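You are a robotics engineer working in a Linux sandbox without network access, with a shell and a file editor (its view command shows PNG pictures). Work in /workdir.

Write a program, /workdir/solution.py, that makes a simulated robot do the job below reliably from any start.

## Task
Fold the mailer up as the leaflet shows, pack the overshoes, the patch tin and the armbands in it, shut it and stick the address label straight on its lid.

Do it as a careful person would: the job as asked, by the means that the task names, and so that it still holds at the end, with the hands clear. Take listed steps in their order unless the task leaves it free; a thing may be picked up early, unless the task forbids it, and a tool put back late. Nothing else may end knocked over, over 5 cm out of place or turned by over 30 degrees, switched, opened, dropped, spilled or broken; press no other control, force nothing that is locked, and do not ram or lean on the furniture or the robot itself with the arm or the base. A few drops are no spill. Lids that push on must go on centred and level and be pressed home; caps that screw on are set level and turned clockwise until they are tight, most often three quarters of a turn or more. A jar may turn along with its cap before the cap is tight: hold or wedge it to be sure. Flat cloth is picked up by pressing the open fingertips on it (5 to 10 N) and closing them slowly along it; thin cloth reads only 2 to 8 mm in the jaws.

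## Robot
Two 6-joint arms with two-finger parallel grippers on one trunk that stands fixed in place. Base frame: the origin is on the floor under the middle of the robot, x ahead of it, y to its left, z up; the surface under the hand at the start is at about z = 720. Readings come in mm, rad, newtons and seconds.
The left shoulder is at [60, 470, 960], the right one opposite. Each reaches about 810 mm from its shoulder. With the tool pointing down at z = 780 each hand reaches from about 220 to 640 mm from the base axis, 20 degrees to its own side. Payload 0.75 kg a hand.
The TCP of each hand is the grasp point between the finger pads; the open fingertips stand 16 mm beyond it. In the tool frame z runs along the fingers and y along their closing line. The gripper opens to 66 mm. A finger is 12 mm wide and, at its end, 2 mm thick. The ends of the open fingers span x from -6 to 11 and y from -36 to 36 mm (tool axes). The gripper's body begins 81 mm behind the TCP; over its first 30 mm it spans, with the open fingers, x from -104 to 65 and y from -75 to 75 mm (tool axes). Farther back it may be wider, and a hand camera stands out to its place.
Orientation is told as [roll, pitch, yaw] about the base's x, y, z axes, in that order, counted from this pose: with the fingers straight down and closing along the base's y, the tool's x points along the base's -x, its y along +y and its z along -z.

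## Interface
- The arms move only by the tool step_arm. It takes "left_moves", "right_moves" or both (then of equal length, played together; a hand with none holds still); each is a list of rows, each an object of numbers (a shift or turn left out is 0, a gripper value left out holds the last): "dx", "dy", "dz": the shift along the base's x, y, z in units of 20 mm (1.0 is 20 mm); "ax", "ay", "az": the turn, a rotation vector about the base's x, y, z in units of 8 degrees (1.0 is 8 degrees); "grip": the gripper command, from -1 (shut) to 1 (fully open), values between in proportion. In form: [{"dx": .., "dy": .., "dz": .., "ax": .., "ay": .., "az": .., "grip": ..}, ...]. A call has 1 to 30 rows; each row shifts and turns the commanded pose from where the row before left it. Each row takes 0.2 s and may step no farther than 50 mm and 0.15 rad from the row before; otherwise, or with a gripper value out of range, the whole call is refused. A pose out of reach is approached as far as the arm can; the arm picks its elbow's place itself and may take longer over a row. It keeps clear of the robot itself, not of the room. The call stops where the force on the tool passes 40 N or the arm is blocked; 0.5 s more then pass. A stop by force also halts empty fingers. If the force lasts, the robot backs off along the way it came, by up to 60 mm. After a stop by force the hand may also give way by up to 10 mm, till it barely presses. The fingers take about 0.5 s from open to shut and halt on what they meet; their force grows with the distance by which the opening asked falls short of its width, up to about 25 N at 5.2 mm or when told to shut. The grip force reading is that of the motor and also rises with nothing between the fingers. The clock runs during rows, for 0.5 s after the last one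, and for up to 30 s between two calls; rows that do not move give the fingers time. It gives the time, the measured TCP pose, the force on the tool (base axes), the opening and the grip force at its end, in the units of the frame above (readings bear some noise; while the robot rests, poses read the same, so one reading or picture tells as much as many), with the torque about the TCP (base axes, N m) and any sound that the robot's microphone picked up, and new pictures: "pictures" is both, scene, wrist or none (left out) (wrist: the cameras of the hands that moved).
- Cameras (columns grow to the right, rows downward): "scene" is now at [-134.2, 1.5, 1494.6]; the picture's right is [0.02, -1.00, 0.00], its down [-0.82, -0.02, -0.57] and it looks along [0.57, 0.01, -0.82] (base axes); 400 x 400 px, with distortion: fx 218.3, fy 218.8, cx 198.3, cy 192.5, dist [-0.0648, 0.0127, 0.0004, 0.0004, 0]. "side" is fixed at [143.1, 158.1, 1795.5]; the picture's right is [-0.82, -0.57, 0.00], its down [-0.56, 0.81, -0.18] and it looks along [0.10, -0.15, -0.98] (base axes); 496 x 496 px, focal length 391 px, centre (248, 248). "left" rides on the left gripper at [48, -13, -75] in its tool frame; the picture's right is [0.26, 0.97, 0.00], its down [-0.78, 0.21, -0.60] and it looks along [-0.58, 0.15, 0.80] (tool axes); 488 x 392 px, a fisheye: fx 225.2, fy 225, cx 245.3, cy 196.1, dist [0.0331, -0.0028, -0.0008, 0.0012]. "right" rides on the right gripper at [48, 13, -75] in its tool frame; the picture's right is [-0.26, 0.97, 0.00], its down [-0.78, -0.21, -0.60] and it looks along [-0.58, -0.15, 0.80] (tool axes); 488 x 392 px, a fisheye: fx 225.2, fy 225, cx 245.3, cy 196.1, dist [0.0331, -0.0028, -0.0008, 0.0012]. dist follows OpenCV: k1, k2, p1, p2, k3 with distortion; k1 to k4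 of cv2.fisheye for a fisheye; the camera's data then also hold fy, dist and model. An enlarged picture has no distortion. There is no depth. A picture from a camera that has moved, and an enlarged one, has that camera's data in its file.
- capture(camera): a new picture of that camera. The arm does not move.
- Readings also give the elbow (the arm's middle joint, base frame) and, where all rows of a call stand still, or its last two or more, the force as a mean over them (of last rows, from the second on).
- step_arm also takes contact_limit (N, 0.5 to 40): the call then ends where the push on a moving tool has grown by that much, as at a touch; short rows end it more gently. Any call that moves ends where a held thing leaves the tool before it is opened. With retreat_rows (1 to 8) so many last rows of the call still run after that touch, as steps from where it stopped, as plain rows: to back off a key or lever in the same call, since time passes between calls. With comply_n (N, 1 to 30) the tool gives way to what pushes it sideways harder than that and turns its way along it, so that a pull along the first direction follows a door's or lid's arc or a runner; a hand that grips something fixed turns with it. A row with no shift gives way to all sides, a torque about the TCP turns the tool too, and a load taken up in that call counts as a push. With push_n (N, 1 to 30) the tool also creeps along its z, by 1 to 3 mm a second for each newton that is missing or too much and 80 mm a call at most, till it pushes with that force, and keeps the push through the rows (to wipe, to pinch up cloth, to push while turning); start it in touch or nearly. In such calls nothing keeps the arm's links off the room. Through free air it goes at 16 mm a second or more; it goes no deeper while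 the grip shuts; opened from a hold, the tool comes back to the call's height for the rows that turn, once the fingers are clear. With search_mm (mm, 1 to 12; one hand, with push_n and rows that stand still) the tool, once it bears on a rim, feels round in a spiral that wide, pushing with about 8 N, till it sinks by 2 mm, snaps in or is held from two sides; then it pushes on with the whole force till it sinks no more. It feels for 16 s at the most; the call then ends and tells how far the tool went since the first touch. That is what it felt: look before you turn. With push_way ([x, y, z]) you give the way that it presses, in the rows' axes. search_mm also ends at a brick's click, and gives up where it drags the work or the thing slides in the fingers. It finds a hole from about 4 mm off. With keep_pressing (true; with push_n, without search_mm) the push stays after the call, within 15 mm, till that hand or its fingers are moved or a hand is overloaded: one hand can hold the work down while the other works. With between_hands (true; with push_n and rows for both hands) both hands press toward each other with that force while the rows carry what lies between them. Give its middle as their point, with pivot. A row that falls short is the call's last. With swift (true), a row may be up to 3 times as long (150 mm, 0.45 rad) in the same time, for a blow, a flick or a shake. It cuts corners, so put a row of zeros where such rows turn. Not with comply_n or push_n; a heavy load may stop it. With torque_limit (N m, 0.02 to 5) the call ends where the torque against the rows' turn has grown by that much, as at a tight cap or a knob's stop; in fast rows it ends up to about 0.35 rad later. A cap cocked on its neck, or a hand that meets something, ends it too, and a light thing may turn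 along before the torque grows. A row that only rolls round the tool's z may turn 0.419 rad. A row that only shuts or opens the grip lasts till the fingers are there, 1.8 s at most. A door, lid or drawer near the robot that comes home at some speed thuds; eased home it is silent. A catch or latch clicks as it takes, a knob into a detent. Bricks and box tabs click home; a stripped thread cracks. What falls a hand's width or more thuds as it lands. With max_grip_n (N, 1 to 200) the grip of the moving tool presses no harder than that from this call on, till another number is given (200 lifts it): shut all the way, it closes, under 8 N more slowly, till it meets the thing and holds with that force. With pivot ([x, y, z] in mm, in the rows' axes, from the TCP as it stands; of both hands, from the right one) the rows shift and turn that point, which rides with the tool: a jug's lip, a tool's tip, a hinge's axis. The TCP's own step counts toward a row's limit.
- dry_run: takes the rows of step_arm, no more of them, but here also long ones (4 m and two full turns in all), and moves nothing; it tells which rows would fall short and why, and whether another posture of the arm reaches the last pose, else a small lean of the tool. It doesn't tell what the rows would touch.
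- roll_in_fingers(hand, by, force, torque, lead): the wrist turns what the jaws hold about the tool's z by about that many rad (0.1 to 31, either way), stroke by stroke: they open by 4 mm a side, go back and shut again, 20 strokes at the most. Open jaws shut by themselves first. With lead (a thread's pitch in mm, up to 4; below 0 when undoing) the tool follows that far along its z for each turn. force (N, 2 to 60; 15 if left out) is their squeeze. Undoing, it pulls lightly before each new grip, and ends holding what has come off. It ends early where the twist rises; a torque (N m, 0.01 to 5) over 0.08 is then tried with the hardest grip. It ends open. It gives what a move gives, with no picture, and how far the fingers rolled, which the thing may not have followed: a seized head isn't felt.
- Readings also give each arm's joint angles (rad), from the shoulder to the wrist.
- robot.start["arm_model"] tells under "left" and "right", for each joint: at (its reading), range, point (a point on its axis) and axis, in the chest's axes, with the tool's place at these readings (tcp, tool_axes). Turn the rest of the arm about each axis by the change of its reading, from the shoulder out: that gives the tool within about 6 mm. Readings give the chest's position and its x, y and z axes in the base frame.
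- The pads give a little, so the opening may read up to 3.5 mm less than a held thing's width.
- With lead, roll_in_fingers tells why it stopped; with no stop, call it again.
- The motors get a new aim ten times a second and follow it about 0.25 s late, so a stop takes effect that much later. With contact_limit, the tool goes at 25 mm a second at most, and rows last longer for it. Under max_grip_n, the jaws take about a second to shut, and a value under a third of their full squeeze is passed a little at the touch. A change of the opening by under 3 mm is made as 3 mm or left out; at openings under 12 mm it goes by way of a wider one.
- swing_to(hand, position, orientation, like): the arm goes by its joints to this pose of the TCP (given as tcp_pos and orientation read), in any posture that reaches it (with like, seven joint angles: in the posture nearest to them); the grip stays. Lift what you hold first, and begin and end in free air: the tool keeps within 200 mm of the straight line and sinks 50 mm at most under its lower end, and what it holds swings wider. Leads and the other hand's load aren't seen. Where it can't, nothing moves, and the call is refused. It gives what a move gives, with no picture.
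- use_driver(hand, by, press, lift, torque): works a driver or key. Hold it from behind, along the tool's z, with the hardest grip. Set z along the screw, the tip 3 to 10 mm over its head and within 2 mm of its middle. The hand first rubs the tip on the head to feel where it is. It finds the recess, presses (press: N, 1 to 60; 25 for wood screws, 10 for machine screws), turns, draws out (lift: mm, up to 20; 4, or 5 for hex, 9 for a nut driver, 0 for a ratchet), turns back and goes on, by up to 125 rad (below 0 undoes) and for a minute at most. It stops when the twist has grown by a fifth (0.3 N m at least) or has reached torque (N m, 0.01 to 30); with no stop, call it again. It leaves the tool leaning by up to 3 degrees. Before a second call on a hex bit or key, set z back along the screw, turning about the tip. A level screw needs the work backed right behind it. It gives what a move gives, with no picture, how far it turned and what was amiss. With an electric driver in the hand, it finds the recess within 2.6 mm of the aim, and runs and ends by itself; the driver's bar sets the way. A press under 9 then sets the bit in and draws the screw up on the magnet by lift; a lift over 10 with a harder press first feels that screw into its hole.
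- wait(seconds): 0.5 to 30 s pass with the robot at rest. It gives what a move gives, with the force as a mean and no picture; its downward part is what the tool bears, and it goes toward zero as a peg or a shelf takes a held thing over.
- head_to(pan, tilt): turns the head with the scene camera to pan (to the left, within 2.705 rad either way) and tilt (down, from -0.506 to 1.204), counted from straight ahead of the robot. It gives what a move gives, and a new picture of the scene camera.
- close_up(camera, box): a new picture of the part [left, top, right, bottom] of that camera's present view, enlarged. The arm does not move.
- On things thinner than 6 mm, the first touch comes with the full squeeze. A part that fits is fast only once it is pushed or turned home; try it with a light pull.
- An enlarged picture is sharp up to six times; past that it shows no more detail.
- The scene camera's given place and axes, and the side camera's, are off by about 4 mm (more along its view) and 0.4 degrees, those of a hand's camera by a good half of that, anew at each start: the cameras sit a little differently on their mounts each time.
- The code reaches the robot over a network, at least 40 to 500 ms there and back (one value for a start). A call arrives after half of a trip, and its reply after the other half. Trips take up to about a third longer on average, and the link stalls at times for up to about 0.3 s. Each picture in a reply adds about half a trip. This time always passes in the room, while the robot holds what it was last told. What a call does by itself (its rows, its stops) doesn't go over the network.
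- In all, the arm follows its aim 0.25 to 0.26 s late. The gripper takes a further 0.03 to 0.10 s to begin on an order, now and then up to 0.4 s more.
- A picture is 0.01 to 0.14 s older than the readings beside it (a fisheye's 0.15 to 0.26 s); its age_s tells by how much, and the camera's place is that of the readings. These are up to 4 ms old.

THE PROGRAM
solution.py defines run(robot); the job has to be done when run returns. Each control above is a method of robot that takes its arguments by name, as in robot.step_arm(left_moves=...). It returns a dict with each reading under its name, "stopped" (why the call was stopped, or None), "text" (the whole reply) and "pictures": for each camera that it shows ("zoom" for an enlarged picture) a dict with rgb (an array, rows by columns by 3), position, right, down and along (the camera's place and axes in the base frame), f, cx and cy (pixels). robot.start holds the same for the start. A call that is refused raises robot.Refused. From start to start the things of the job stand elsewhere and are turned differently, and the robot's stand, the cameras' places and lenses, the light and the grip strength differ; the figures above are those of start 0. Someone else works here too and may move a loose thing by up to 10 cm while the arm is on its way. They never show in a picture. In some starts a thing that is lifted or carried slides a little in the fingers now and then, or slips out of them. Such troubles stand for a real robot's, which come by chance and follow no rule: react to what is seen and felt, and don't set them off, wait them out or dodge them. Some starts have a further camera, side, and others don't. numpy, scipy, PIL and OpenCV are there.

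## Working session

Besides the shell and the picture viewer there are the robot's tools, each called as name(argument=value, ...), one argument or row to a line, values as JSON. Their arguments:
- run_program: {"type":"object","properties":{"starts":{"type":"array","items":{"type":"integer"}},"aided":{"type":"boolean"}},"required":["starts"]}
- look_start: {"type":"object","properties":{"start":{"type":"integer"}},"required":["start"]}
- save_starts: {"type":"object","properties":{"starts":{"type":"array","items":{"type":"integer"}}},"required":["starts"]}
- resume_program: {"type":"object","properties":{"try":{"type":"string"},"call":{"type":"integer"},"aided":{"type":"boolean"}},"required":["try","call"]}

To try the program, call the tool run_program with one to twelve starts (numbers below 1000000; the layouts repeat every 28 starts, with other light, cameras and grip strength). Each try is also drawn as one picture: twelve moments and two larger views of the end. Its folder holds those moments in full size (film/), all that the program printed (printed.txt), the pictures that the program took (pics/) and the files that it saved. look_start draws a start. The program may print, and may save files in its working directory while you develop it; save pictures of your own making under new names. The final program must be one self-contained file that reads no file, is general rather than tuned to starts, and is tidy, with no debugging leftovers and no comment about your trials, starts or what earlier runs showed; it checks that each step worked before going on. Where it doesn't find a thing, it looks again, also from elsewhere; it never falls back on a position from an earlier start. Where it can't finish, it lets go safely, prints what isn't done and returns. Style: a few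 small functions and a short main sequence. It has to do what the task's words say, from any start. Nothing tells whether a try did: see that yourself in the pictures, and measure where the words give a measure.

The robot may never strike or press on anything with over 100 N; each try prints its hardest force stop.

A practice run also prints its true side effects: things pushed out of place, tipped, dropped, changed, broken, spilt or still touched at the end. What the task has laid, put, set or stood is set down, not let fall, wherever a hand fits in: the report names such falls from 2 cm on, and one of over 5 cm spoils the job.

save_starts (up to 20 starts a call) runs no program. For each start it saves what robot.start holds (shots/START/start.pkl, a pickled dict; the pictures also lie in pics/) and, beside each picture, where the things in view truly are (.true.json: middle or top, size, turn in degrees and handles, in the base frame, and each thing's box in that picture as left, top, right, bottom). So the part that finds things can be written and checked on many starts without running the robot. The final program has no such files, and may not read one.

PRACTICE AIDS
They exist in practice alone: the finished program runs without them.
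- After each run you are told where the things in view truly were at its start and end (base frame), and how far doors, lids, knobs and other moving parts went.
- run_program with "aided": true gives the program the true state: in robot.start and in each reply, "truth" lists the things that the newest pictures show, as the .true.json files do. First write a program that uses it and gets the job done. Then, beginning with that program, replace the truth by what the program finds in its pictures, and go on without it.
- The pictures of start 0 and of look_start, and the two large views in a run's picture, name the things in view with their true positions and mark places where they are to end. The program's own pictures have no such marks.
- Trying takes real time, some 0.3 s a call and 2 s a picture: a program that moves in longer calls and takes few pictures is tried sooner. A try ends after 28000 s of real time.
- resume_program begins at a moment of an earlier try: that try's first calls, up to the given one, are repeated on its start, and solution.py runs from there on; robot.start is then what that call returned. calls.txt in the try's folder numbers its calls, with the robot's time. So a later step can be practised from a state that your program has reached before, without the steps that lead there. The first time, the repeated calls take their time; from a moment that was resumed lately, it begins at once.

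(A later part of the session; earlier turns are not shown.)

```bash
cd /workdir && cat src/c_vis.py src/e_look.py
```

```text
# ---------------------------------------------------------------- cameras and edges

AXES = ("right", "down", "along")


def project(pic, points):
    """Pixel positions of points."""
    d = np.asarray(points, float) - pic["position"]
    x, y, z = (d @ pic[k] for k in AXES)
    k = pic.get("dist")
    if pic.get("model") == "fisheye":
        r = np.hypot(x, y) + 1e-9
        t = np.arctan2(r, z)
        s = t * (1 + t**2 * (k[0] + t**2 * (k[1] + t**2 * (k[2] + t**2 * k[3])))) / r
    else:
        z = np.maximum(z, 1e-3)
        r2 = np.minimum((x * x + y * y) / (z * z), 3.0)
        s = (1.0 if k is None else 1 + r2 * (k[0] + r2 * k[1])) / z
    return np.stack([pic["cx"] + pic["f"] * s * x, pic["cy"] + pic.get("fy", pic["f"]) * s * y], -1)


def nudged(pic, by):
    """The same picture with its camera shifted (mm) and turned (degrees)."""
    R = turn(np.radians(by[3:6]))
    return {**pic, "position": pic["position"] + by[:3], **{k: R @ pic[k] for k in AXES}}


def carried(pic, pose):
    """A picture whose camera is given in the frame 'pose', with the camera in the outer frame."""
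    return {**pic, "position": pose[0] + pose[1] @ pic["position"], **{k: pose[1] @ pic[k] for k in AXES}}


def inverse(pose):
    return -pose[1].T @ pose[0], pose[1].T


def sample(image, at):
    """Image values at pixel positions; NaN outside."""
    if image.ndim == 3:
        return np.stack([sample(image[..., k], at) for k in range(image.shape[2])], -1)
    return map_coordinates(image, [at[..., 1], at[..., 0]], order=1, cval=np.nan)


def smooth(pic):
    if "smooth" not in pic:
        pic["smooth"] = cv2.GaussianBlur(pic["rgb"].astype(np.float32), (0, 0), 0.7)
    return pic["smooth"]


def tealness(rgb):
    """About 0.25 on the card, near 0 on grey and black things, about -0.35 on wood."""
    return (rgb[..., 1] - rgb[..., 0]) / (rgb[..., 1] + rgb[..., 0] + 12)


def seek_edges(pic, points, along, outward, reach, score):
    """Search across model edges for the best step in the picture: its place, the direction searched, and success."""
    at = project(pic, points)
    t = project(pic, points + along) - at
    n = unit(np.c_[t[:, 1], -t[:, 0]])
    n *= np.where(((project(pic, points + outward) - at) * n).sum(1) < 0, -1, 1)[:, None]
    s = np.arange(-reach - 3, reach + 3.1, 0.5)
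    strip = sample(smooth(pic), at[:, None] + s[:, None] * n[:, None])
    s = s[6:-6]
    step = np.nan_to_num(score(strip[:, :-12], strip[:, 4:-8], strip[:, 8:-4], strip[:, 12:]))
    step *= 1 - 0.4 * np.abs(s) / reach
    best = step.max(1)
    weight = np.maximum(step - 0.6 * best[:, None], 0) * (np.abs(s - s[step.argmax(1), None]) < 2)
    return at + ((weight @ s) / (weight.sum(1) + 1e-9))[:, None] * n, n, best > 1


def card_to_wood(deep, inner, outer, far):
    return (tealness(inner) - tealness(outer)) / 0.1 * (tealness(deep) > 0.08) * (tealness(far) < -0.12)


def dark_to_light(deep, inner, outer, far):
    return np.linalg.norm(outer - inner, axis=-1) / 10 * (deep.max(-1) < 100) * (outer.max(-1) > inner.max(-1))


def fit_edges(views, guess, spread, reaches, score):
    """Fit parameters to edges. views(x) lists (picture, points, along, outward); spread is the guess's uncertainty.

    Gives the parameters, the square root of their information, and the count of edge points that agree."""
    x = guess = np.array(guess, float)
    for reach in reaches:
        found = [seek_edges(*view, reach, score) for view in views(x)]

        def misfit(x):
            off = [((project(view[0], view[1][ok]) - at[ok]) * n[ok]).sum(1) for view, (at, n, ok) in zip(views(x), found)]
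            return np.concatenate(off)

        for _ in range(3):
            off = misfit(x)
            slope = np.stack([(misfit(x + 0.01 * e) - off) / 0.01 for e in np.eye(len(x))], 1)
            weight = 1 / np.sqrt(1 + (off / max(0.5, reach / 5)) ** 2)
            A = np.vstack([slope * weight[:, None], np.diag(1 / np.asarray(spread, float))])
            x = x - np.linalg.lstsq(A, np.r_[off * weight, (x - guess) / spread], rcond=None)[0]
    return x, np.linalg.qr(slope * weight[:, None], mode="r"), int((np.abs(misfit(x)) < 1).sum())


def top_view(pic, xs, ys, z):
    """The picture as seen from above on a level plane, indexed [x, y]."""
    x, y = np.meshgrid(xs, ys, indexing="ij")
    return sample(smooth(pic), project(pic, np.stack([x, y, np.full_like(x, z)], -1)))


def scene_zoom(rig, point, half):
    """An enlarged picture of the head's camera around a point, with its calibrated pose."""
    whole = rig.scene
    u, v = project(whole, point)
    size = whole["rgb"].shape[0]
    w = np.clip(whole["f"] * half / ((point - whole["position"]) @ whole["along"]), size / 12, size / 2)
    u, v = np.clip([u, v], w, size - w)
    box = [int(round(k)) for k in (u - w, v - w, u + w, v + w)]
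    return nudged(rig.call("close_up", camera="scene", box=box)["pictures"]["zoom"], rig.scene_error)


def hand_picture(rig, hand):
    """A picture of a hand's camera, with the camera given from the fingertips in tool axes."""
    reply = rig.call("wait", seconds=0.5)
    pic = rig.call("capture", camera=hand)["pictures"][hand]
    R = Rotation.from_euler("xyz", reply[hand + "_orientation"]).as_matrix() @ DOWN
    return carried(pic, inverse((reply[hand + "_tcp_pos"] + R @ TIP, R)))


def hand_look(rig, hand):
    """A picture of a hand's camera, with its calibrated pose."""
    arm = rig.arms[hand]
    pic = nudged(hand_picture(rig, hand), arm.mount)
    return carried(pic, arm.pose())


# ---------------------------------------------------------------- the flat blank, and calibration on it

SHEET = 722.0   # height at which the flat card's edges show
HALF_CUT = [(0, -106), (5.2, -107.1), (9.1, -111.1), (11.2, -116.7), (90, -116.7), (92, -114.5), (114.7, -113),
            (139.3, -98.6), (139.3, -61.1), (135.5, -57), (156.7, -55.4), (156.8, -51.2), (223.4, -48), (223.5, -39),
            (226.4, -36.5), (226.4, -20), (223.5, -17), (223.5, 17), (226.4, 20), (226.4, 36.5), (223.5, 39),
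            (223.4, 48), (156.8, 51.2), (156.7, 55.4), (135.5, 57), (139.3, 61.1), (139.3, 98.8), (114.8, 113),
            (91.7, 114.7), (90.5, 120.6), (99.4, 124.3), (108, 130), (118.2, 139.8), (127.6, 151.5), (135.6, 164),
            (135.5, 195.5), (82.8, 214.7), (82.6, 221.6), (77.2, 222), (77.1, 256.7), (75.6, 263.9), (71.7, 270.1),
            (64, 276), (55.8, 277.8)]
CUT = np.array(HALF_CUT + [(-u, v) for u, v in HALF_CUT[:0:-1]], float)
SLOTS = [np.array([(84.1, 17.1), (84.1, 39.5), (88.8, 39.5), (88.8, 17.1)]) * [a, b] for a in (1, -1) for b in (1, -1)]


def place_of(x, y, yaw, z=TABLE):
    """Frame of the mailer: u to its right, v toward the lid, w up from the table; yaw in degrees."""
    return vec(x, y, z), rot_z(np.radians(yaw))


def rim(polygon, step=4.0, hole=False):
    """Points along a flat polygon's sides, with the sides' directions and outward normals."""
    after = np.roll(polygon, -1, 0)
    sense = np.sign((polygon[:, 0] * after[:, 1] - after[:, 0] * polygon[:, 1]).sum()) * (-1 if hole else 1)
    rows = []
    for a, b in zip(polygon, after):
        n, t = int(np.linalg.norm(b - a) / step), unit(b - a)
        rows += [[(*(a + (k + 0.5) / n * (b - a)), 0), (*t, 0), (t[1] * sense, -t[0] * sense, 0)] for k in range(n)]
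    return np.array(rows).transpose(1, 0, 2)


def put(edges, pose):
    return edges[0] @ pose[1].T + pose[0], edges[1] @ pose[1].T, edges[2] @ pose[1].T


BLANK_EDGES = np.concatenate([rim(CUT)] + [rim(slot, hole=True) for slot in SLOTS], 1)


def finger_edges(gap):
    """The three straight outlines of each finger that its camera sees, from the fingertips."""
    lines = [((4.87, 2.5, 0), (8.2, 16.8, -40), (1, 1, 0)), ((4.87, 0, 0), (-9.7, 0, 0), (0, -1, 1)),
             ((-4.84, 0, 0), (-17.9, 4.9, -50), (-1, -1, 0))]
    rows = [np.array([vec(*a) + t * vec(*d) + [0, gap / 2, 0], unit(vec(*d)), unit(vec(*n))]) * [1, s, 1]
            for s in (1, -1) for a, d, n in lines for t in np.linspace(0.15, 0.9, 7)]
    return np.array(rows).transpose(1, 0, 2)


def search_blank(pic):
    """Rough place of the flat blank in a picture, and how well it fits."""
    xs, ys = np.arange(-100.0, 900, 5), np.arange(-700.0, 700, 5)
    teal = np.nan_to_num(tealness(top_view(pic, xs, ys, SHEET)))
    votes = ((teal > 0.08) * 1.0 - (teal < -0.12)).astype(np.float32)
    best = (-np.inf,)
    for yaw in range(-180, 180, 3):
        shape = np.zeros((129, 129), np.uint8)
        corners = CUT @ rot_z(np.radians(yaw))[:2, :2].T / 5 + 64
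        cv2.fillPoly(shape, [np.round(corners[:, ::-1] * 16).astype(np.int32)], 1, shift=4)
        pattern = 2.0 * shape - cv2.dilate(shape, np.ones((7, 7), np.uint8))
        match = cv2.matchTemplate(votes, pattern.astype(np.float32), cv2.TM_CCORR) / np.abs(pattern).sum()
        i, j = np.unravel_index(match.argmax(), match.shape)
        best = max(best, (match[i, j], xs[i + 64], ys[j + 64], yaw))
    return vec(*best[1:]), best[0]


def fit_blank(pics, guess, reaches=(10, 5, 3)):
    def views(x):
        return [(pic, *put(BLANK_EDGES, place_of(*x, SHEET))) for pic in pics]
    x, _, count = fit_edges(views, guess, [20, 20, 8], reaches, card_to_wood)
    return x, count


def camera_on_blank(pics, blank, spread, reaches):
    """Pose of a camera in the blank's frame, from its pictures of the blank, and that pose's weight."""
    pics = [carried(pic, inverse(place_of(*blank, SHEET))) for pic in pics]
    x, weight, count = fit_edges(lambda x: [(nudged(pic, x), *BLANK_EDGES) for pic in pics], np.zeros(6), spread,
                                 reaches, card_to_wood)
    return (nudged(pics[0], x), weight) if count > 70 else None


def camera_misfit(pic, blank, seen):
    pic = carried(pic, inverse(place_of(*blank, SHEET)))
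    axes, seen_axes = (np.stack([p[k] for k in AXES], 1) for p in (pic, seen[0]))
    off = np.r_[pic["position"] - seen[0]["position"], np.degrees(turn_of(axes @ seen_axes.T))]
    noise = np.diag([0.3, 0.3, 0.3, 0.1, 0.1, 0.1]) ** 2 + np.linalg.inv(seen[1].T @ seen[1] + 1e-6 * np.eye(6))
    return np.linalg.solve(np.linalg.cholesky(noise), off)


def solve_errors(rig, blank, scene_pics, shots):
    """One fit of the blank's place and of the errors of both arms and all cameras. shots: (hand, q, gap, picture)."""
    scene = camera_on_blank(scene_pics, blank, [8, 8, 8, 0.8, 0.8, 0.8], (6, 3, 3))
    seen, mounts = [], {}
    for hand, arm in rig.arms.items():
        own = [(q, gap, pic) for h, q, gap, pic in shots if h == hand]
        mounts[hand] = fit_edges(lambda x: [(nudged(pic, x), *finger_edges(gap)) for _, gap, pic in own], np.zeros(6),
                                 [4, 4, 4, 0.3, 0.3, 0.3], (14, 6, 3), dark_to_light)[:2]
        for q, _, pic in own:
            fit = camera_on_blank([carried(nudged(pic, mounts[hand][0]), arm.pose(q))], blank, [15, 15, 15, 5, 5, 5],
                                  (40, 25, 12, 6, 3, 3))
            if fit:
                seen.append((hand, q, pic, fit))
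    if scene is None or any(sum(s[0] == hand for s in seen) < 4 for hand in SIDE):
        return None
    spread = np.r_[[30, 30, 10], [4, 4, 4, 0.4, 0.4, 0.4], ([1.5, 1, 1, 4, 3, 3] + [4] * 3 + [0.5] * 3 + [3] * 3 + [0.3] * 3) * 2]
    start = np.r_[blank, np.zeros(42)]

    def misfit(x):
        out = [(x - start) / spread, camera_misfit(nudged(scene_pics[0], x[3:9]), x[:3], scene)]
        for k, (hand, arm) in enumerate(rig.arms.items()):
            arm.set_errors(x[9 + 18 * k:27 + 18 * k])
            out.append(mounts[hand][1] @ (arm.mount - mounts[hand][0]) / 2)
        for hand, q, pic, fit in seen:
            arm = rig.arms[hand]
            out.append(camera_misfit(carried(nudged(pic, arm.mount), arm.pose(q)), x[:3], fit))
        return np.concatenate(out)

    x = least_squares(misfit, start, x_scale=spread, max_nfev=8).x
    x = least_squares(misfit, x, x_scale=spread, loss="soft_l1", f_scale=2, max_nfev=8).x
    left_over = np.sqrt(np.mean(misfit(x)[len(x):] ** 2))
    rig.scene_error = x[3:9]
    note("calibration", len(seen), round(left_over, 2), x[:9], "\n", x[9:27], "\n", x[27:])
    return x[:3] if left_over < 3 else None


REST = {"left": (vec(270, 470, 960), tool()), "right": (vec(270, -470, 960), tool())}
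# fingertips from the blank's middle (x, y to the hand's own side, z), and the tool's azimuth, lean and yaw
SURVEY = [((70, 170, 170), (0, 0, 0)), ((40, 130, 130), (110, 35, 60)), ((30, 90, 110), (70, 22, 110)),
          ((60, 150, 120), (120, 45, 140)), ((110, 130, 150), (10, 30, 40)), ((90, 100, 120), (60, 20, -30)),
          ((40, 170, 200), (60, 0, 70))]


def calibrate(rig):
    """Find the blank and take the arms' and cameras' errors from pictures of it."""
    rig.swing(**REST)
    rig.scene = rig.call("head_to", pan=0.0, tilt=1.0)["pictures"]["scene"]
    rig.scene_error = np.zeros(6)
    blank, match = search_blank(scene_zoom(rig, vec(380, 0, TABLE), 480))
    note("search", blank, match)
    at, R = place_of(*blank)
    blank, _ = fit_blank([scene_zoom(rig, at + R @ vec(0, 80, 0), 290)], blank)
    tiles = [scene_zoom(rig, at + R @ vec(u, v, 0), 150) for u, v in ((-120, 10), (120, 10), (0, 190))]
    shots = []
    for hand, s in SIDE.items():
        for (x, y, z), (toward, lean, yaw) in SURVEY:
            goal = vec(320 + x, 0.5 * blank[1] - s * y, TABLE + z), tool(s * toward, lean, s * yaw)
            if rig.arms[hand].solve(*goal) is not None:
                rig.swing(**{hand: goal})
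                pic = hand_picture(rig, hand)
                shots.append((hand, rig.arms[hand].q, rig.arms[hand].gap, pic))
        rig.swing(**{hand: REST[hand]})
    blank = solve_errors(rig, blank, tiles, shots)
    for arm in rig.arms.values():
        arm.goal = arm.pose()
    return blank


# ---------------------------------------------------------------- seeing how the mailer stands

def cut_edges(name):
    """The sides of a panel that are cuts and not creases."""
    outline = np.array(PANELS[name][3], float)
    creases = [(point, axis) for own, (parent, point, axis, _) in PANELS.items() if parent and name in (own, parent)]
    sides = np.stack([outline, np.roll(outline, -1, 0)], 1)
    return sides[[all(np.abs((side - point) @ [axis[1], axis[0]]).max() > 0.1 for point, axis in creases) for side in sides]]


CUTS = {name: cut_edges(name).reshape(-1, 2) for name in PANELS}


def draw_mailer(pic, place, angles):
    """Where a picture would show the card's faces, at twice its size; cut edges show the card's core."""
    shapes = []
    for name, (p, R) in panel_poses(place_of(*place), angles).items():
        face, cuts = np.array(PANELS[name][3]) @ R[:, :2].T + p, CUTS[name] @ R[:, :2].T + p
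        sight = face.mean(0) - pic["position"]
        shapes.append((sight @ pic["along"], len(face), np.vstack([face - MID * np.sign(sight @ R[:, 2]) * R[:, 2], cuts])))
    shapes.sort(key=lambda shape: -shape[0])
    pixels = np.round(16 * (2 * project(pic, np.vstack([shape[2] for shape in shapes])) + 0.5)).astype(np.int32)
    image = np.zeros(2 * np.array(pic["rgb"].shape[:2]), np.uint8)
    for depth, corners, points in shapes:
        own, pixels = pixels[:len(points)], pixels[len(points):]
        cv2.polylines(image, list(own[corners:].reshape(-1, 2, 2)), False, 0, max(1, round(5 * pic["f"] / depth)), shift=4)
        cv2.fillPoly(image, [own[:corners]], 255, shift=4)
    return image


def as_seen_in(other, pic, image):
    """An image that belongs to another picture from the same place, redrawn for this picture."""
    rows, columns = np.indices(pic["rgb"].shape[:2])
    rays = np.stack([(columns - pic["cx"]) / pic["f"], (rows - pic["cy"]) / pic["f"], np.ones_like(rows)], -1)
    at = project(other, other["position"] + 1000 * rays @ np.array([pic[k] for k in AXES]))
    return cv2.remap(image, at.astype(np.float32), None, cv2.INTER_LINEAR)


def is_tray(rig):
    return rig.angles.get("right inner", 0) > 80


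def card_in(rig, pic):
    """Where a picture shows card, and where it tells anything: not on the black arms or the leaflet's drawings."""
    rgb, near = smooth(pic), np.ones((5, 5))
    teal, green = tealness(rgb), rgb[..., 1] - rgb[..., 0]
    card = np.uint8(teal > 0.07)
    edge = cv2.morphologyEx(card, cv2.MORPH_GRADIENT, near)
    card = np.where(edge, 2 * green > cv2.dilate(green, near) + cv2.erode(green, near), card)
    dark = (np.abs(teal + 0.02) < 0.11) & (rgb[..., 1] < 0.8 * np.percentile(rgb[teal < -0.2][:, 0], 60))
    hidden = cv2.dilate(cv2.morphologyEx(np.uint8(dark), cv2.MORPH_OPEN, near), near)
    if is_tray(rig):
        at, B = place_of(*rig.blank)
        goods = vec((-66, -33, 30), (66, -33, 30), (66, 52, 30), (-66, 52, 30)) @ B.T + at
        cv2.fillPoly(hidden, [np.int32(project(pic, goods))], 1)
    return np.float32(card), np.float32(1 - np.maximum(hidden, as_seen_in(rig.leaflet, pic, rig.drawings)))


class Sight:
    """A picture of the mailer, to be explained by its place and the angles of some of its creases."""

    def __init__(self, rig, pic, names):
        self.pic, self.names, self.angles = pic, names, rig.angles
        self.card, self.known = card_in(rig, pic)
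        self.guess = np.r_[rig.blank, [rig.angles.get(name, 0.0) for name in names]]
        self.spread = np.r_[20, 20, 8, [10] * len(names)]
        self.pixel = (vec(*rig.blank[:2], TABLE) - pic["position"]) @ pic["along"] / pic["f"]

    def misfit(self, x, coarse):
        drawn = draw_mailer(self.pic, x[:3], {**self.angles, **dict(zip(self.names, x[3:]))})
        off = (cv2.resize(drawn, self.card.shape[::-1], interpolation=cv2.INTER_AREA) / np.float32(255) - self.card) * self.known
        off = cv2.GaussianBlur(cv2.resize(off, None, fx=1 / coarse, fy=1 / coarse, interpolation=cv2.INTER_AREA), (0, 0), 1.0)
        return np.r_[off.ravel() * np.float32(coarse * self.pixel / 3), np.float32((x - self.guess) / self.spread)]

    def cost(self, x, coarse=1):
        off = self.misfit(x, coarse)
        return off @ off

    def refine(self, x, levels, count):
        """Fit the first few values, from coarse to fine."""
        for coarse in levels:
            off = self.misfit(x, coarse)
            steps = np.diag(np.r_[1, 1, 0.4, [1.5] * len(self.names)])[:count] * coarse**0.7
            slope = np.stack([self.misfit(x + step, coarse) - self.misfit(x - step, coarse) for step in steps]) / 2
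            for _ in range(3):
                x = x - np.clip(np.linalg.solve(slope @ slope.T, slope @ off), -4, 4) @ steps
                off = self.misfit(x, coarse)
        return x

    def scan(self, x, k):
        """Try a crease at every angle."""
        return min((np.r_[x[:k], angle, x[k + 1:]] for angle in np.r_[x[k], -10:130:5]), key=lambda x: self.cost(x, 2))


def explain(rig, pic, unsure):
    loose = ("lid", "flap") if is_tray(rig) else [name for name in ("back", "front") if rig.angles.get(name, 0) > 5]
    names = list(unsure) + [name for name in loose if name not in unsure]
    sight = Sight(rig, pic, names)
    fits = []
    for levels in ((), (8, 5), (20, 20, 10, 10, 5)):
        x = sight.refine(sight.guess, levels, 3)
        for k in range(len(unsure)):
            x = sight.scan(x, 3 + k)
        fits.append(sight.refine(x, (4, 2, 2), len(x)))
    x = sight.refine(min(fits, key=sight.cost), (1,), len(x))
    return x[:3], dict(zip(names, x[3:])), sight.cost(x), sight
```

```bash
cd /workdir && cat src/d_box.py src/f_fold.py
```

```text
# ---------------------------------------------------------------- the mailer's panels

MID = 1.5       # height of the card's middle above the table


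def both_halves(half):
    return half + [(-u, v) for u, v in half[::-1]]


def make_panels():
    """Each panel: its parent, a point on its crease, the crease's axis, and its outline as it lies flat."""
    panels = {
        "base": (None, (0, 0), (1, 0), both_halves([(93.3, -54), (93.3, 54)])),
        "front": ("base", (0, -54), (-1, 0), both_halves([(5.2, -107.1), (9.1, -111.1), (11.2, -116.7), (90, -116.7), (90, -54)])),
        "back": ("base", (0, 54), (1, 0), both_halves([(90, 54), (90, 117)])),
        "lid": ("back", (0, 117), (1, 0), both_halves([(82.3, 117), (82.3, 221.5)])),
        "flap": ("lid", (0, 221.5), (1, 0), both_halves([(77.2, 221.5), (77.1, 256.7), (75.6, 263.9), (71.7, 270.1), (64, 276), (55.8, 277.8)]))}
    ear = [(90, 57), (135.5, 57), (139.3, 61.1), (139.3, 98.7), (114.8, 113), (90, 114.7)]
    sides = {
        "front ear": ("front", 90, [(u, -v) for u, v in ear]),
        "back ear": ("back", 90, ear),
        "wing": ("lid", 82.3, [(82.3, 119), (90.5, 120.6), (99.4, 124.3), (108, 130), (118.2, 139.8), (127.6, 151.5), (135.6, 164),
                               (135.5, 195.5), (82.3, 214.7)]),
        "outer": ("base", 93.3, [(93.3, -55.4), (156.6, -55.4), (156.6, 55.4), (93.3, 55.4)]),
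        "top": ("outer", 156.6, [(156.6, -51.2), (163.2, -51), (163.2, 51), (156.6, 51.2)]),
        "inner": ("top", 163.2, [(163.2, -51), (223.5, -48), (223.5, 48), (163.2, 51)])}
    for hand, s in SIDE.items():
        for name, (parent, u, outline) in sides.items():
            panels[f"{hand} {name}"] = (parent if parent in panels else f"{hand} {parent}", (s * u, 0), (0, -s),
                                        [(s * a, b) for a, b in outline])
    return panels


PANELS = make_panels()


def panel_poses(place, angles):
    """For each panel, the frame that takes its flat coordinates (w = 0 on the card's middle) into the room."""
    poses = {"base": (place[0] + place[1] @ vec(0, 0, MID), place[1])}
    for name, (parent, point, axis, _) in PANELS.items():
        if parent:
            p, R = poses[parent]
            fold = turn(np.radians(angles.get(name, 0.0)) * vec(*axis, 0))
            poses[name] = p + R @ (vec(*point, 0) - fold @ vec(*point, 0)), R @ fold
    return poses


MIRROR = np.diag([1.0, -1.0, 1.0])
OTHER = {"left": "right", "right": "left"}


def spot(rig, hand, point, aim, finger=0, opening=None):
    """Fingertip pose at a point of the mailer, told as for the right hand and mirrored for the left.

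    aim is as for tool(), with the lid's direction as azimuth 0; finger (1 or -1) puts that finger's inner edge there."""
    s, (at, B) = SIDE[hand], place_of(*rig.blank)
    R = aim if np.ndim(aim) == 2 else tool(*aim)
    R = rot_z(np.radians(rig.blank[2] + 90)) @ (R if s == 1 else MIRROR @ R @ MIRROR)
    opening = rig.arms[hand].opening if opening is None else opening
    return at + B @ (vec(*point) * [s, 1, 1]) - R[:, 1] * s * finger * opening / 2, R


def arc(radius, angle, behind=0.0):
    """Distance from a crease and height of a point on a panel that has been raised by an angle."""
    a = np.radians(angle)
    return radius * np.cos(a) + behind * np.sin(a), MID + radius * np.sin(a) - behind * np.cos(a)


def on_panel(name, angles, u, v, w=0.0):
    """Point of a right-hand panel in the mailer's frame, and the panel's turn in the axes of an aim."""
    p, R = panel_poses(place_of(0, 0, 0, 0), angles)[name]
    return p + R @ vec(u, v, w), rot_z(-np.pi / 2) @ R @ rot_z(np.pi / 2)


def shifted(pose, by):
    return pose[0] + by, pose[1]


def pushing(pose, force):
    return pose[0], pose[1], force


def pressing(pose, newtons):
    return pushing(pose, vec(0, 0, -newtons))


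def touching(rig, hand, u, v, aim):
    """Pose of shut fingertips that rest on the flat card."""
    p, R = spot(rig, hand, (u, v, 3), aim)
    return p + [0, 0, 5 * abs(R[2, 0]) + 2.5 * abs(R[2, 1])], R


def press(rig, newtons, **poses):
    """Come down on these poses from above and press."""
    rig.move(**{hand: [shifted(pose, vec(0, 0, z)) for z in (22, 5)] for hand, pose in poses.items()})
    rig.move(step=6, free=False, **{hand: [pressing(pose, 2), pressing(pose, newtons)] for hand, pose in poses.items()})


def backed(pose, mm):
    return shifted(pose, -mm * pose[1][:, 2])


def leave(rig, hand, back=0.0, up=0.0):
    """Draw a hand back along its fingers and upward, and take it aside."""
    rig.move(step=15, **{hand: shifted(backed(rig.arms[hand].pose(), back), vec(0, 0, up))})
    rig.swing(**{hand: spot(rig, hand, (265, -40, 200), (0, 0, 60))})


def hold(rig, hand, u, v, aim, newtons=12.0):
    """Press the card to the table with shut fingertips."""
    pose = touching(rig, hand, u, v, aim)
    rig.grip(**{hand: 0})
    rig.swing(**{hand: shifted(backed(pose, 50), vec(0, 0, 70))})
    press(rig, newtons, **{hand: pose})


def room(rig, place, outline, things=None):
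    """How far an outline at a place stays from things, each told as x, y, yaw, length and width."""
    at, B = place_of(*place)
    points = outline @ B[:2, :2].T + at[:2]
    gaps = []
    for x, y, yaw, length, width in things or rig.obstacles.values():
        off = np.abs((points - [x, y]) @ rot_z(np.radians(yaw))[:2, :2]) - [length / 2, width / 2]
        gaps.append((np.linalg.norm(np.maximum(off, 0), axis=1) + np.minimum(off.max(1), 0)).min())
    return min(gaps)


def best_place(rig, wish, reach, outline, turns=6):
    """The place near a wished one that leaves an outline most room."""
    def worth(place):
        off = np.abs(place - wish)
        return min(room(rig, place, outline), 25) - off @ [0.15, 0.04, 0.4] - 0.15 * max(0, off[1] - 70)
    return max((wish + [x, y, yaw] for x in range(reach[0], reach[1] + 1, 8) for y in range(-160, 200, 4)
                for yaw in range(-turns, turns + 1, 3)), key=worth)


def firm_point(rig, hand):
    """A point of the flat blank on a hand's own side, well away from its cuts."""
    def depth(point):
        return min(14, max(cv2.pointPolygonTest(np.float32(panel[3]), tuple(point), True) for panel in PANELS.values()))
    B = place_of(*rig.blank)[1]
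    return max(((B.T @ vec(x, -y * SIDE[hand], 0))[:2] for y in (105, 115, 90, 125, 80) for x in (75, 85, 95, 65)), key=depth)


def drag(rig, goal, points, outline):
    """Slide the mailer to a place with the shut fingertips of both hands, set on these points of it."""
    def tips(place):
        at, B = place_of(*place)
        return {hand: (at + B @ vec(*points[hand], 3), tool(0, 0, -90 * s)) for hand, s in SIDE.items()}

    def route(by):
        return np.vstack([np.linspace(rig.blank, by, 5)[1:], np.linspace(by, goal, 5)[1:]])

    middle = (rig.blank + goal) / 2
    turns = (rig.blank[2], middle[2], goal[2])
    by = max((vec(middle[0] + x, middle[1] + y, yaw) for x in (-30, -15, 0, 15, 30) for y in range(-45, 46, 15) for yaw in turns),
             key=lambda by: np.mean([min(room(rig, place, outline), 15) for place in route(by)]) - 0.01 * np.abs(by - middle).sum())
    note('route', goal, [round(room(rig, place, outline)) for place in route(by)])
    rig.grip(left=0, right=0)
    start = tips(rig.blank)
    rig.swing(**{hand: shifted(pose, vec(0, 0, 100)) for hand, pose in start.items()})
    press(rig, 5, **start)
    first = {hand: rig.arms[hand].pose()[0] - start[hand][0] for hand in SIDE}
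    way = [tips(place) for place in route(by)]
    rig.move(step=8, free=False, **{hand: [pressing(w[hand], 5) for w in way] for hand in SIDE})
    for _ in range(2):
        lag = {hand: (way[-1][hand][0] + first[hand] - rig.arms[hand].pose()[0]) * [1, 1, 0] for hand in SIDE}
        if max(np.linalg.norm(d) for d in lag.values()) > 3:
            rig.move(step=5, free=False, **{hand: pressing(shifted(rig.arms[hand].goal, lag[hand]), 5) for hand in SIDE})
    rig.move(step=10, **{hand: [shifted(rig.arms[hand].pose(), vec(0, 0, z)) for z in (3, 100)] for hand in SIDE})
    rig.blank = np.array(goal, float)


def lift(rig, hand, height=40.0):
    """Raise a hand straight up from where it is."""
    rig.move(step=10, **{hand: shifted(rig.arms[hand].pose(), vec(0, 0, height))})


def pry(rig, name, v, upto):
    """Raise a flat wing or ear of the left half by pushing on its edge, while the right hand holds the card."""
    crease, edge = PANELS[name][3][0][0], min(u for u, _ in PANELS[name][3])
    arm = rig.arms["left"]

    def at(d, z):
        return spot(rig, "left", (d - crease, v, z), (90, 12, 0), -1)

    for force in (6.5, 7.5, 8.5, 9):
        radius = crease - edge
        push = force * unit((rig.arms["right"].pose()[0] - at(radius, 0)[0]) * [1, 1, 0])
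        rig.move(left=[at(radius + 7, 30), at(radius + 7, 6)])
        unloaded, start = arm.gap, at(radius - 1, 0)
        rig.move(step=3, free=False, left=[pressing(at(radius + 7, 0), 1.2), pressing(start, 1.2),
                                           pushing(start, push - [0, 0, 1.2]), pushing(start, push)])
        for radius in np.arange(radius - 1, radius - 9, -1.5):
            if arm.gap - unloaded > 1.1:
                break
            rig.move(free=False, left=pushing(at(radius - 1.5, 0), push))
        note('push', where(rig, 'left', -1), round(arm.gap - unloaded, 1), radius)
        rig.move(step=2, free=False, left=[pushing(at(*arc(radius, angle, 1.5)), push) for angle in (5, 10)])
        rig.move(step=4, free=False, left=[pushing(at(*arc(radius, angle, 2)), 0.7 * push) for angle in np.linspace(16, upto, 4)])
        rep(rig,'pried','left',-1)
        rig.move(step=8, left=[at(*arc(radius + 10, angle)) for angle in (upto - 8, 25)] + [at(radius + 25, 50)])
        look(rig)
        if rig.angles[name] > 11:
            return
    raise Trouble(f"the {name} does not come up")
# ---------------------------------------------------------------- the front and back wall and their ears

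FLAT = rim(CUT, 8.0)[0][:, :2]
NARROW = FLAT[np.abs(FLAT[:, 1]) < 120]


def lay_straight(rig):
    """Turn the flat blank to face the robot, with room for a finger beside its left wing."""
    fingers = [(-185, 165), (-185, 195)]
    goal = best_place(rig, vec(300, 0, -90), (-24, 24), np.vstack([FLAT, fingers]))
    drag(rig, goal, {hand: firm_point(rig, hand) for hand in SIDE}, FLAT)


def on_wing(rig, back, fold, depth=25):
    """Pose of the left fingertips round the lid's left wing."""
    p, R = on_panel("right wing", {"back": back, "right wing": fold}, 82.3 + depth, 178)
    return spot(rig, "left", p, R @ rot_z(np.radians(np.interp(back, *WING_SWIVEL))) @ tool(90, 90, 180))


WING_SWIVEL = ((0, 10, 55), (0, 0, 31))


def raise_back_wall(rig):
    """Pry the lid's left wing up, take it in the jaws and raise the back wall by it."""
    def under(u, z):
        return spot(rig, "left", (u, 178, z), (90, 50, 180), 1)

    rig.grip(left=60)
    rig.swing(left=spot(rig, "left", (145, 180, 70), (90, 12, 0), -1))
    hold(rig, "right", 30, 180, (70, 33, 70), 14)
    look(rig)
    pry(rig, "left wing", 180, 44)
    rig.move(left=spot(rig, "left", (155, 170, 130), (90, 25, 0), -1))
    rig.swing(left=under(165, 90))
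    rig.move(left=[under(152, 15), under(148, 4)])
    rig.work(left=under(104, 3))
    lift(rig, "right")
    hold(rig, "right", 20, -2, (0, 8, -90))
    look(rig)
    rig.work(step=5, jaws={"left": 14}, left=on_wing(rig, 0, 44))
    rig.grip(left=0)
    rig.move(step=10, free=False, left=[on_wing(rig, b, 44 - 0.8 * b) for b in range(10, 81, 10)])
    rig.call("wait", seconds=6)
    rep(rig,'up','left')
    rig.move(step=10, free=False, left=[on_wing(rig, 68, -10), on_wing(rig, 55, 0)])
    rig.angles["back"] = 55
    leave(rig, "right", 20, 80)
    look(rig)


def crease_back_wall(rig):
    """Draw the mailer away from the robot's deck by its wing, and bend the back wall so far over that it will stand upright."""
    arm = rig.arms["left"]
    rig.blank = best_place(rig, vec(385, 0, -90), (0, 0), NARROW)
    goal = rig.blank
    rig.move(step=8, free=False, left=on_wing(rig, 55, 0))
    rep(rig,'carried','left')
    for a, force in ((70, 1), (85, 3), (100, 4), (115, 3), (130, 3), (140, 4)):
        rig.blank = goal
        rig.move(step=6, free=False, left=[pressing(on_wing(rig, b, min(0, (110 - b) / 3)), force) for b in (a - 7, a)])
        rep(rig,a,'left')
    rig.blank = goal
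    last, force = on_wing(rig, 151, -14), 6
    for _ in range(5):
        rig.move(step=4, free=False, left=pressing(last, force))
        rig.call("wait", seconds=1.5)
        force = np.clip(force + 0.7 * rig.miss("left")[2], 0, 14)
        rep(rig,(rig.miss("left"),force),'left')
    rig.blank = goal
    rig.move(step=10, free=False, left=[on_wing(rig, a, min(0, (110 - a) / 3)) for a in (135, 120, 105, 90)])
    rep(rig,'back','left')
    rig.blank = goal
    rig.grip(left=25)
    rig.angles["back"] = 88
    rig.move(left=on_wing(rig, 90, 0, 85))
    leave(rig, "left", 0, 30)
    look(rig)


def lift_front_wall(rig):
    """Pry the left front ear up, take it in the jaws and lift the front wall by it."""
    def at(u, v, z, lean):
        return spot(rig, "left", (u, v, z), (90, lean, 0), -1)

    def ear(front, depth=13):
        p, R = on_panel("right front ear", {"front": front, "right front ear": 54}, 90 + depth, -99)
        return spot(rig, "left", p, R @ rot_z(np.radians(-0.6 * front)) @ tool(90, 90, 0))

    rig.grip(left=60)
    rig.swing(left=at(147, -80, 80, 12))
    hold(rig, "right", 20, -80, (90, 25, 0), 14)
    look(rig)
    pry(rig, "left front ear", -80, 48)
    rig.move(left=at(152, -88, 14, 40))
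    rig.move(left=at(146, -90, 5, 40))
    rig.work(left=at(106, -99, 4, 38))
    lift(rig, "right")
    hold(rig, "right", 32, -20, (80, 32, 175), 14)
    look(rig)
    rig.work(step=5, jaws={"left": 14}, left=ear(0))
    rig.grip(left=0)
    rep(rig,'pinched','left')
    rig.move(step=6, free=False, left=[pressing(ear(a), -4) for a in (12, 24, 36, 48)])
    rig.call("wait", seconds=4)
    rep(rig,'lifted','left')
    rig.move(free=False, left=ear(30))
    rig.grip(left=25)
    rig.angles.update({"front": 22, "left front ear": 25})
    rig.move(left=ear(35, 80))
    look(rig)


def raise_front_wall(rig):
    """Get a finger under the lifted front wall and push it upright."""
    def edge(d, z, opening=None):
        return spot(rig, "left", (44, -54 - d, z), (70, 16, -90), -1, opening)

    rig.grip(left=60)
    rig.swing(left=edge(70, 90))
    rig.move(left=[edge(70, 35), edge(70, 7)])
    rig.work(step=5, left=[edge(57, 8), edge(44, 24), edge(30, 37)])
    rig.work(step=5, jaws={"left": 40}, left=[edge(14, 45, 53), edge(0, 48, 46), edge(-14, 47, 40)])
    rig.call("wait", seconds=3)
    rep(rig,'up','left',-1)
    rig.move(left=[edge(20, 50), edge(50, 50), edge(50, 90)])
    rig.angles["front"] = 52
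    leave(rig, "right", 20, 80)
    look(rig)


# the fingertips' way round an ear: the wall's and the ear's angle, their place on the ear, and their aim
EAR_WAYS = {
    "back": ((84, -45, 44, 38, (104, 34, 95)), (85, 0, 44, 38, (80, 30, 82)), (86, 35, 43, 34, (75, 29, 88)), (85, 70, 42, 30, (70, 37, 79)),
             (80, 105, 41, 28, (69, 48, 62)), (72, 135, 40, 28, (67, 56, 63)), (67, 158, 40, 28, (67, 59, 60))),
    "front": tuple((88, angle, 41, height, (100, 9, 180)) for angle, height in (
        (-30, 38), (0, 34), (35, 30), (70, 28), (105, 28), (135, 28), (152, 28)))}


def on_ear(rig, hand, wall, tilt, angle, radius, height, aim):
    """Pose of the fingertips on the outer face of an ear."""
    name, v = f"right {wall} ear", (54 + height) * (1 if wall == "back" else -1)
    return spot(rig, hand, on_panel(name, {wall: tilt, name: angle}, 90 + radius, v, -6)[0], aim)


def fold_ear(rig, hand, wall):
    """Swing an ear round its crease and keep it there for a while."""
    way = [on_ear(rig, hand, wall, *w) for w in EAR_WAYS[wall]]
    over = [on_ear(rig, hand, wall, tilt, angle, 58, 66, aim) for tilt, angle, _, _, aim in EAR_WAYS[wall][2::-1]]
    rig.grip(**{hand: 0})
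    rig.swing(**{hand: shifted(over[0], vec(0, 0, 50))})
    rig.move(step=15, **{hand: over + way[:1]})
    rig.work(step=8, **{hand: way[1:]})
    rig.call("wait", seconds=5)
    rep(rig,wall+' ear',hand)
    rig.move(step=12, **{hand: way[-2:1:-1] + [shifted(over[0], vec(0, 0, 50))]})
    rig.angles[f"{hand} {wall} ear"] = 90
    look(rig)


def fold_back_ear(rig, hand):
    """Fold a back ear in while the other hand presses the base down and keeps the lid from tipping forward."""
    other = OTHER[hand]
    way = [spot(rig, other, point, (90, 25, -90)) for point in ((60, -52, 140), (32, -40, 55), (25, -27, 20), (25, -15, 12), (25, -15, 5))]
    rig.grip(**{other: 0})
    rig.swing(**{other: way[0]})
    rig.move(step=12, **{other: way[1:4]})
    rig.move(step=6, free=False, **{other: pressing(way[4], 12)})
    look(rig)
    fold_ear(rig, hand, "back")
    leave(rig, hand, 20, 30)
    rig.move(step=10, **{other: way[3]})
    rig.move(**{other: way[2::-1]})
    leave(rig, other)


def on_front(rig, hand, v=-52.5, z=4.0, opening=3.0):
    """Pose of a hand that straddles the front wall, by the place of its inner fingertip."""
    return spot(rig, hand, (36, v, z), (90, 14, -90), 1, opening)


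def take_front_wall(rig, hand):
    """Straddle the front wall and shut the jaws, so that they stand it upright and hold the mailer by it."""
    rig.grip(**{hand: 66})
    rig.swing(**{hand: on_front(rig, hand, -40, 110, 66)})
    rig.move(**{hand: [on_front(rig, hand, -40, 60, 66), on_front(rig, hand, -42, 12, 66)]})
    rig.work(step=5, **{hand: pressing(on_front(rig, hand, -44, 4, 66), 4)})
    rig.work(step=3, jaws={hand: 12}, **{hand: pressing(on_front(rig, hand, -49, 4, 12), 4)})
    rig.grip(**{hand: 0})
    rig.work(step=5, **{hand: pressing(on_front(rig, hand), 10)})
    rig.angles["front"] = 90
    rep(rig,'taken',hand)


def carry(rig, hand, place):
    """Slide the mailer by the front wall that a hand holds."""
    rig.work(**{hand: pressing(on_front(rig, hand), 1)})
    rig.blank = place
    rig.work(**{hand: [pressing(on_front(rig, hand), newtons) for newtons in (1, 10)]})


def let_go(rig, hand, opening=66):
    """Ease a hand's push, open it and draw it out upward."""
    rig.work(**{hand: rig.arms[hand].pose()})
    rig.grip(**{hand: opening})
    lift(rig, hand, 100)
```

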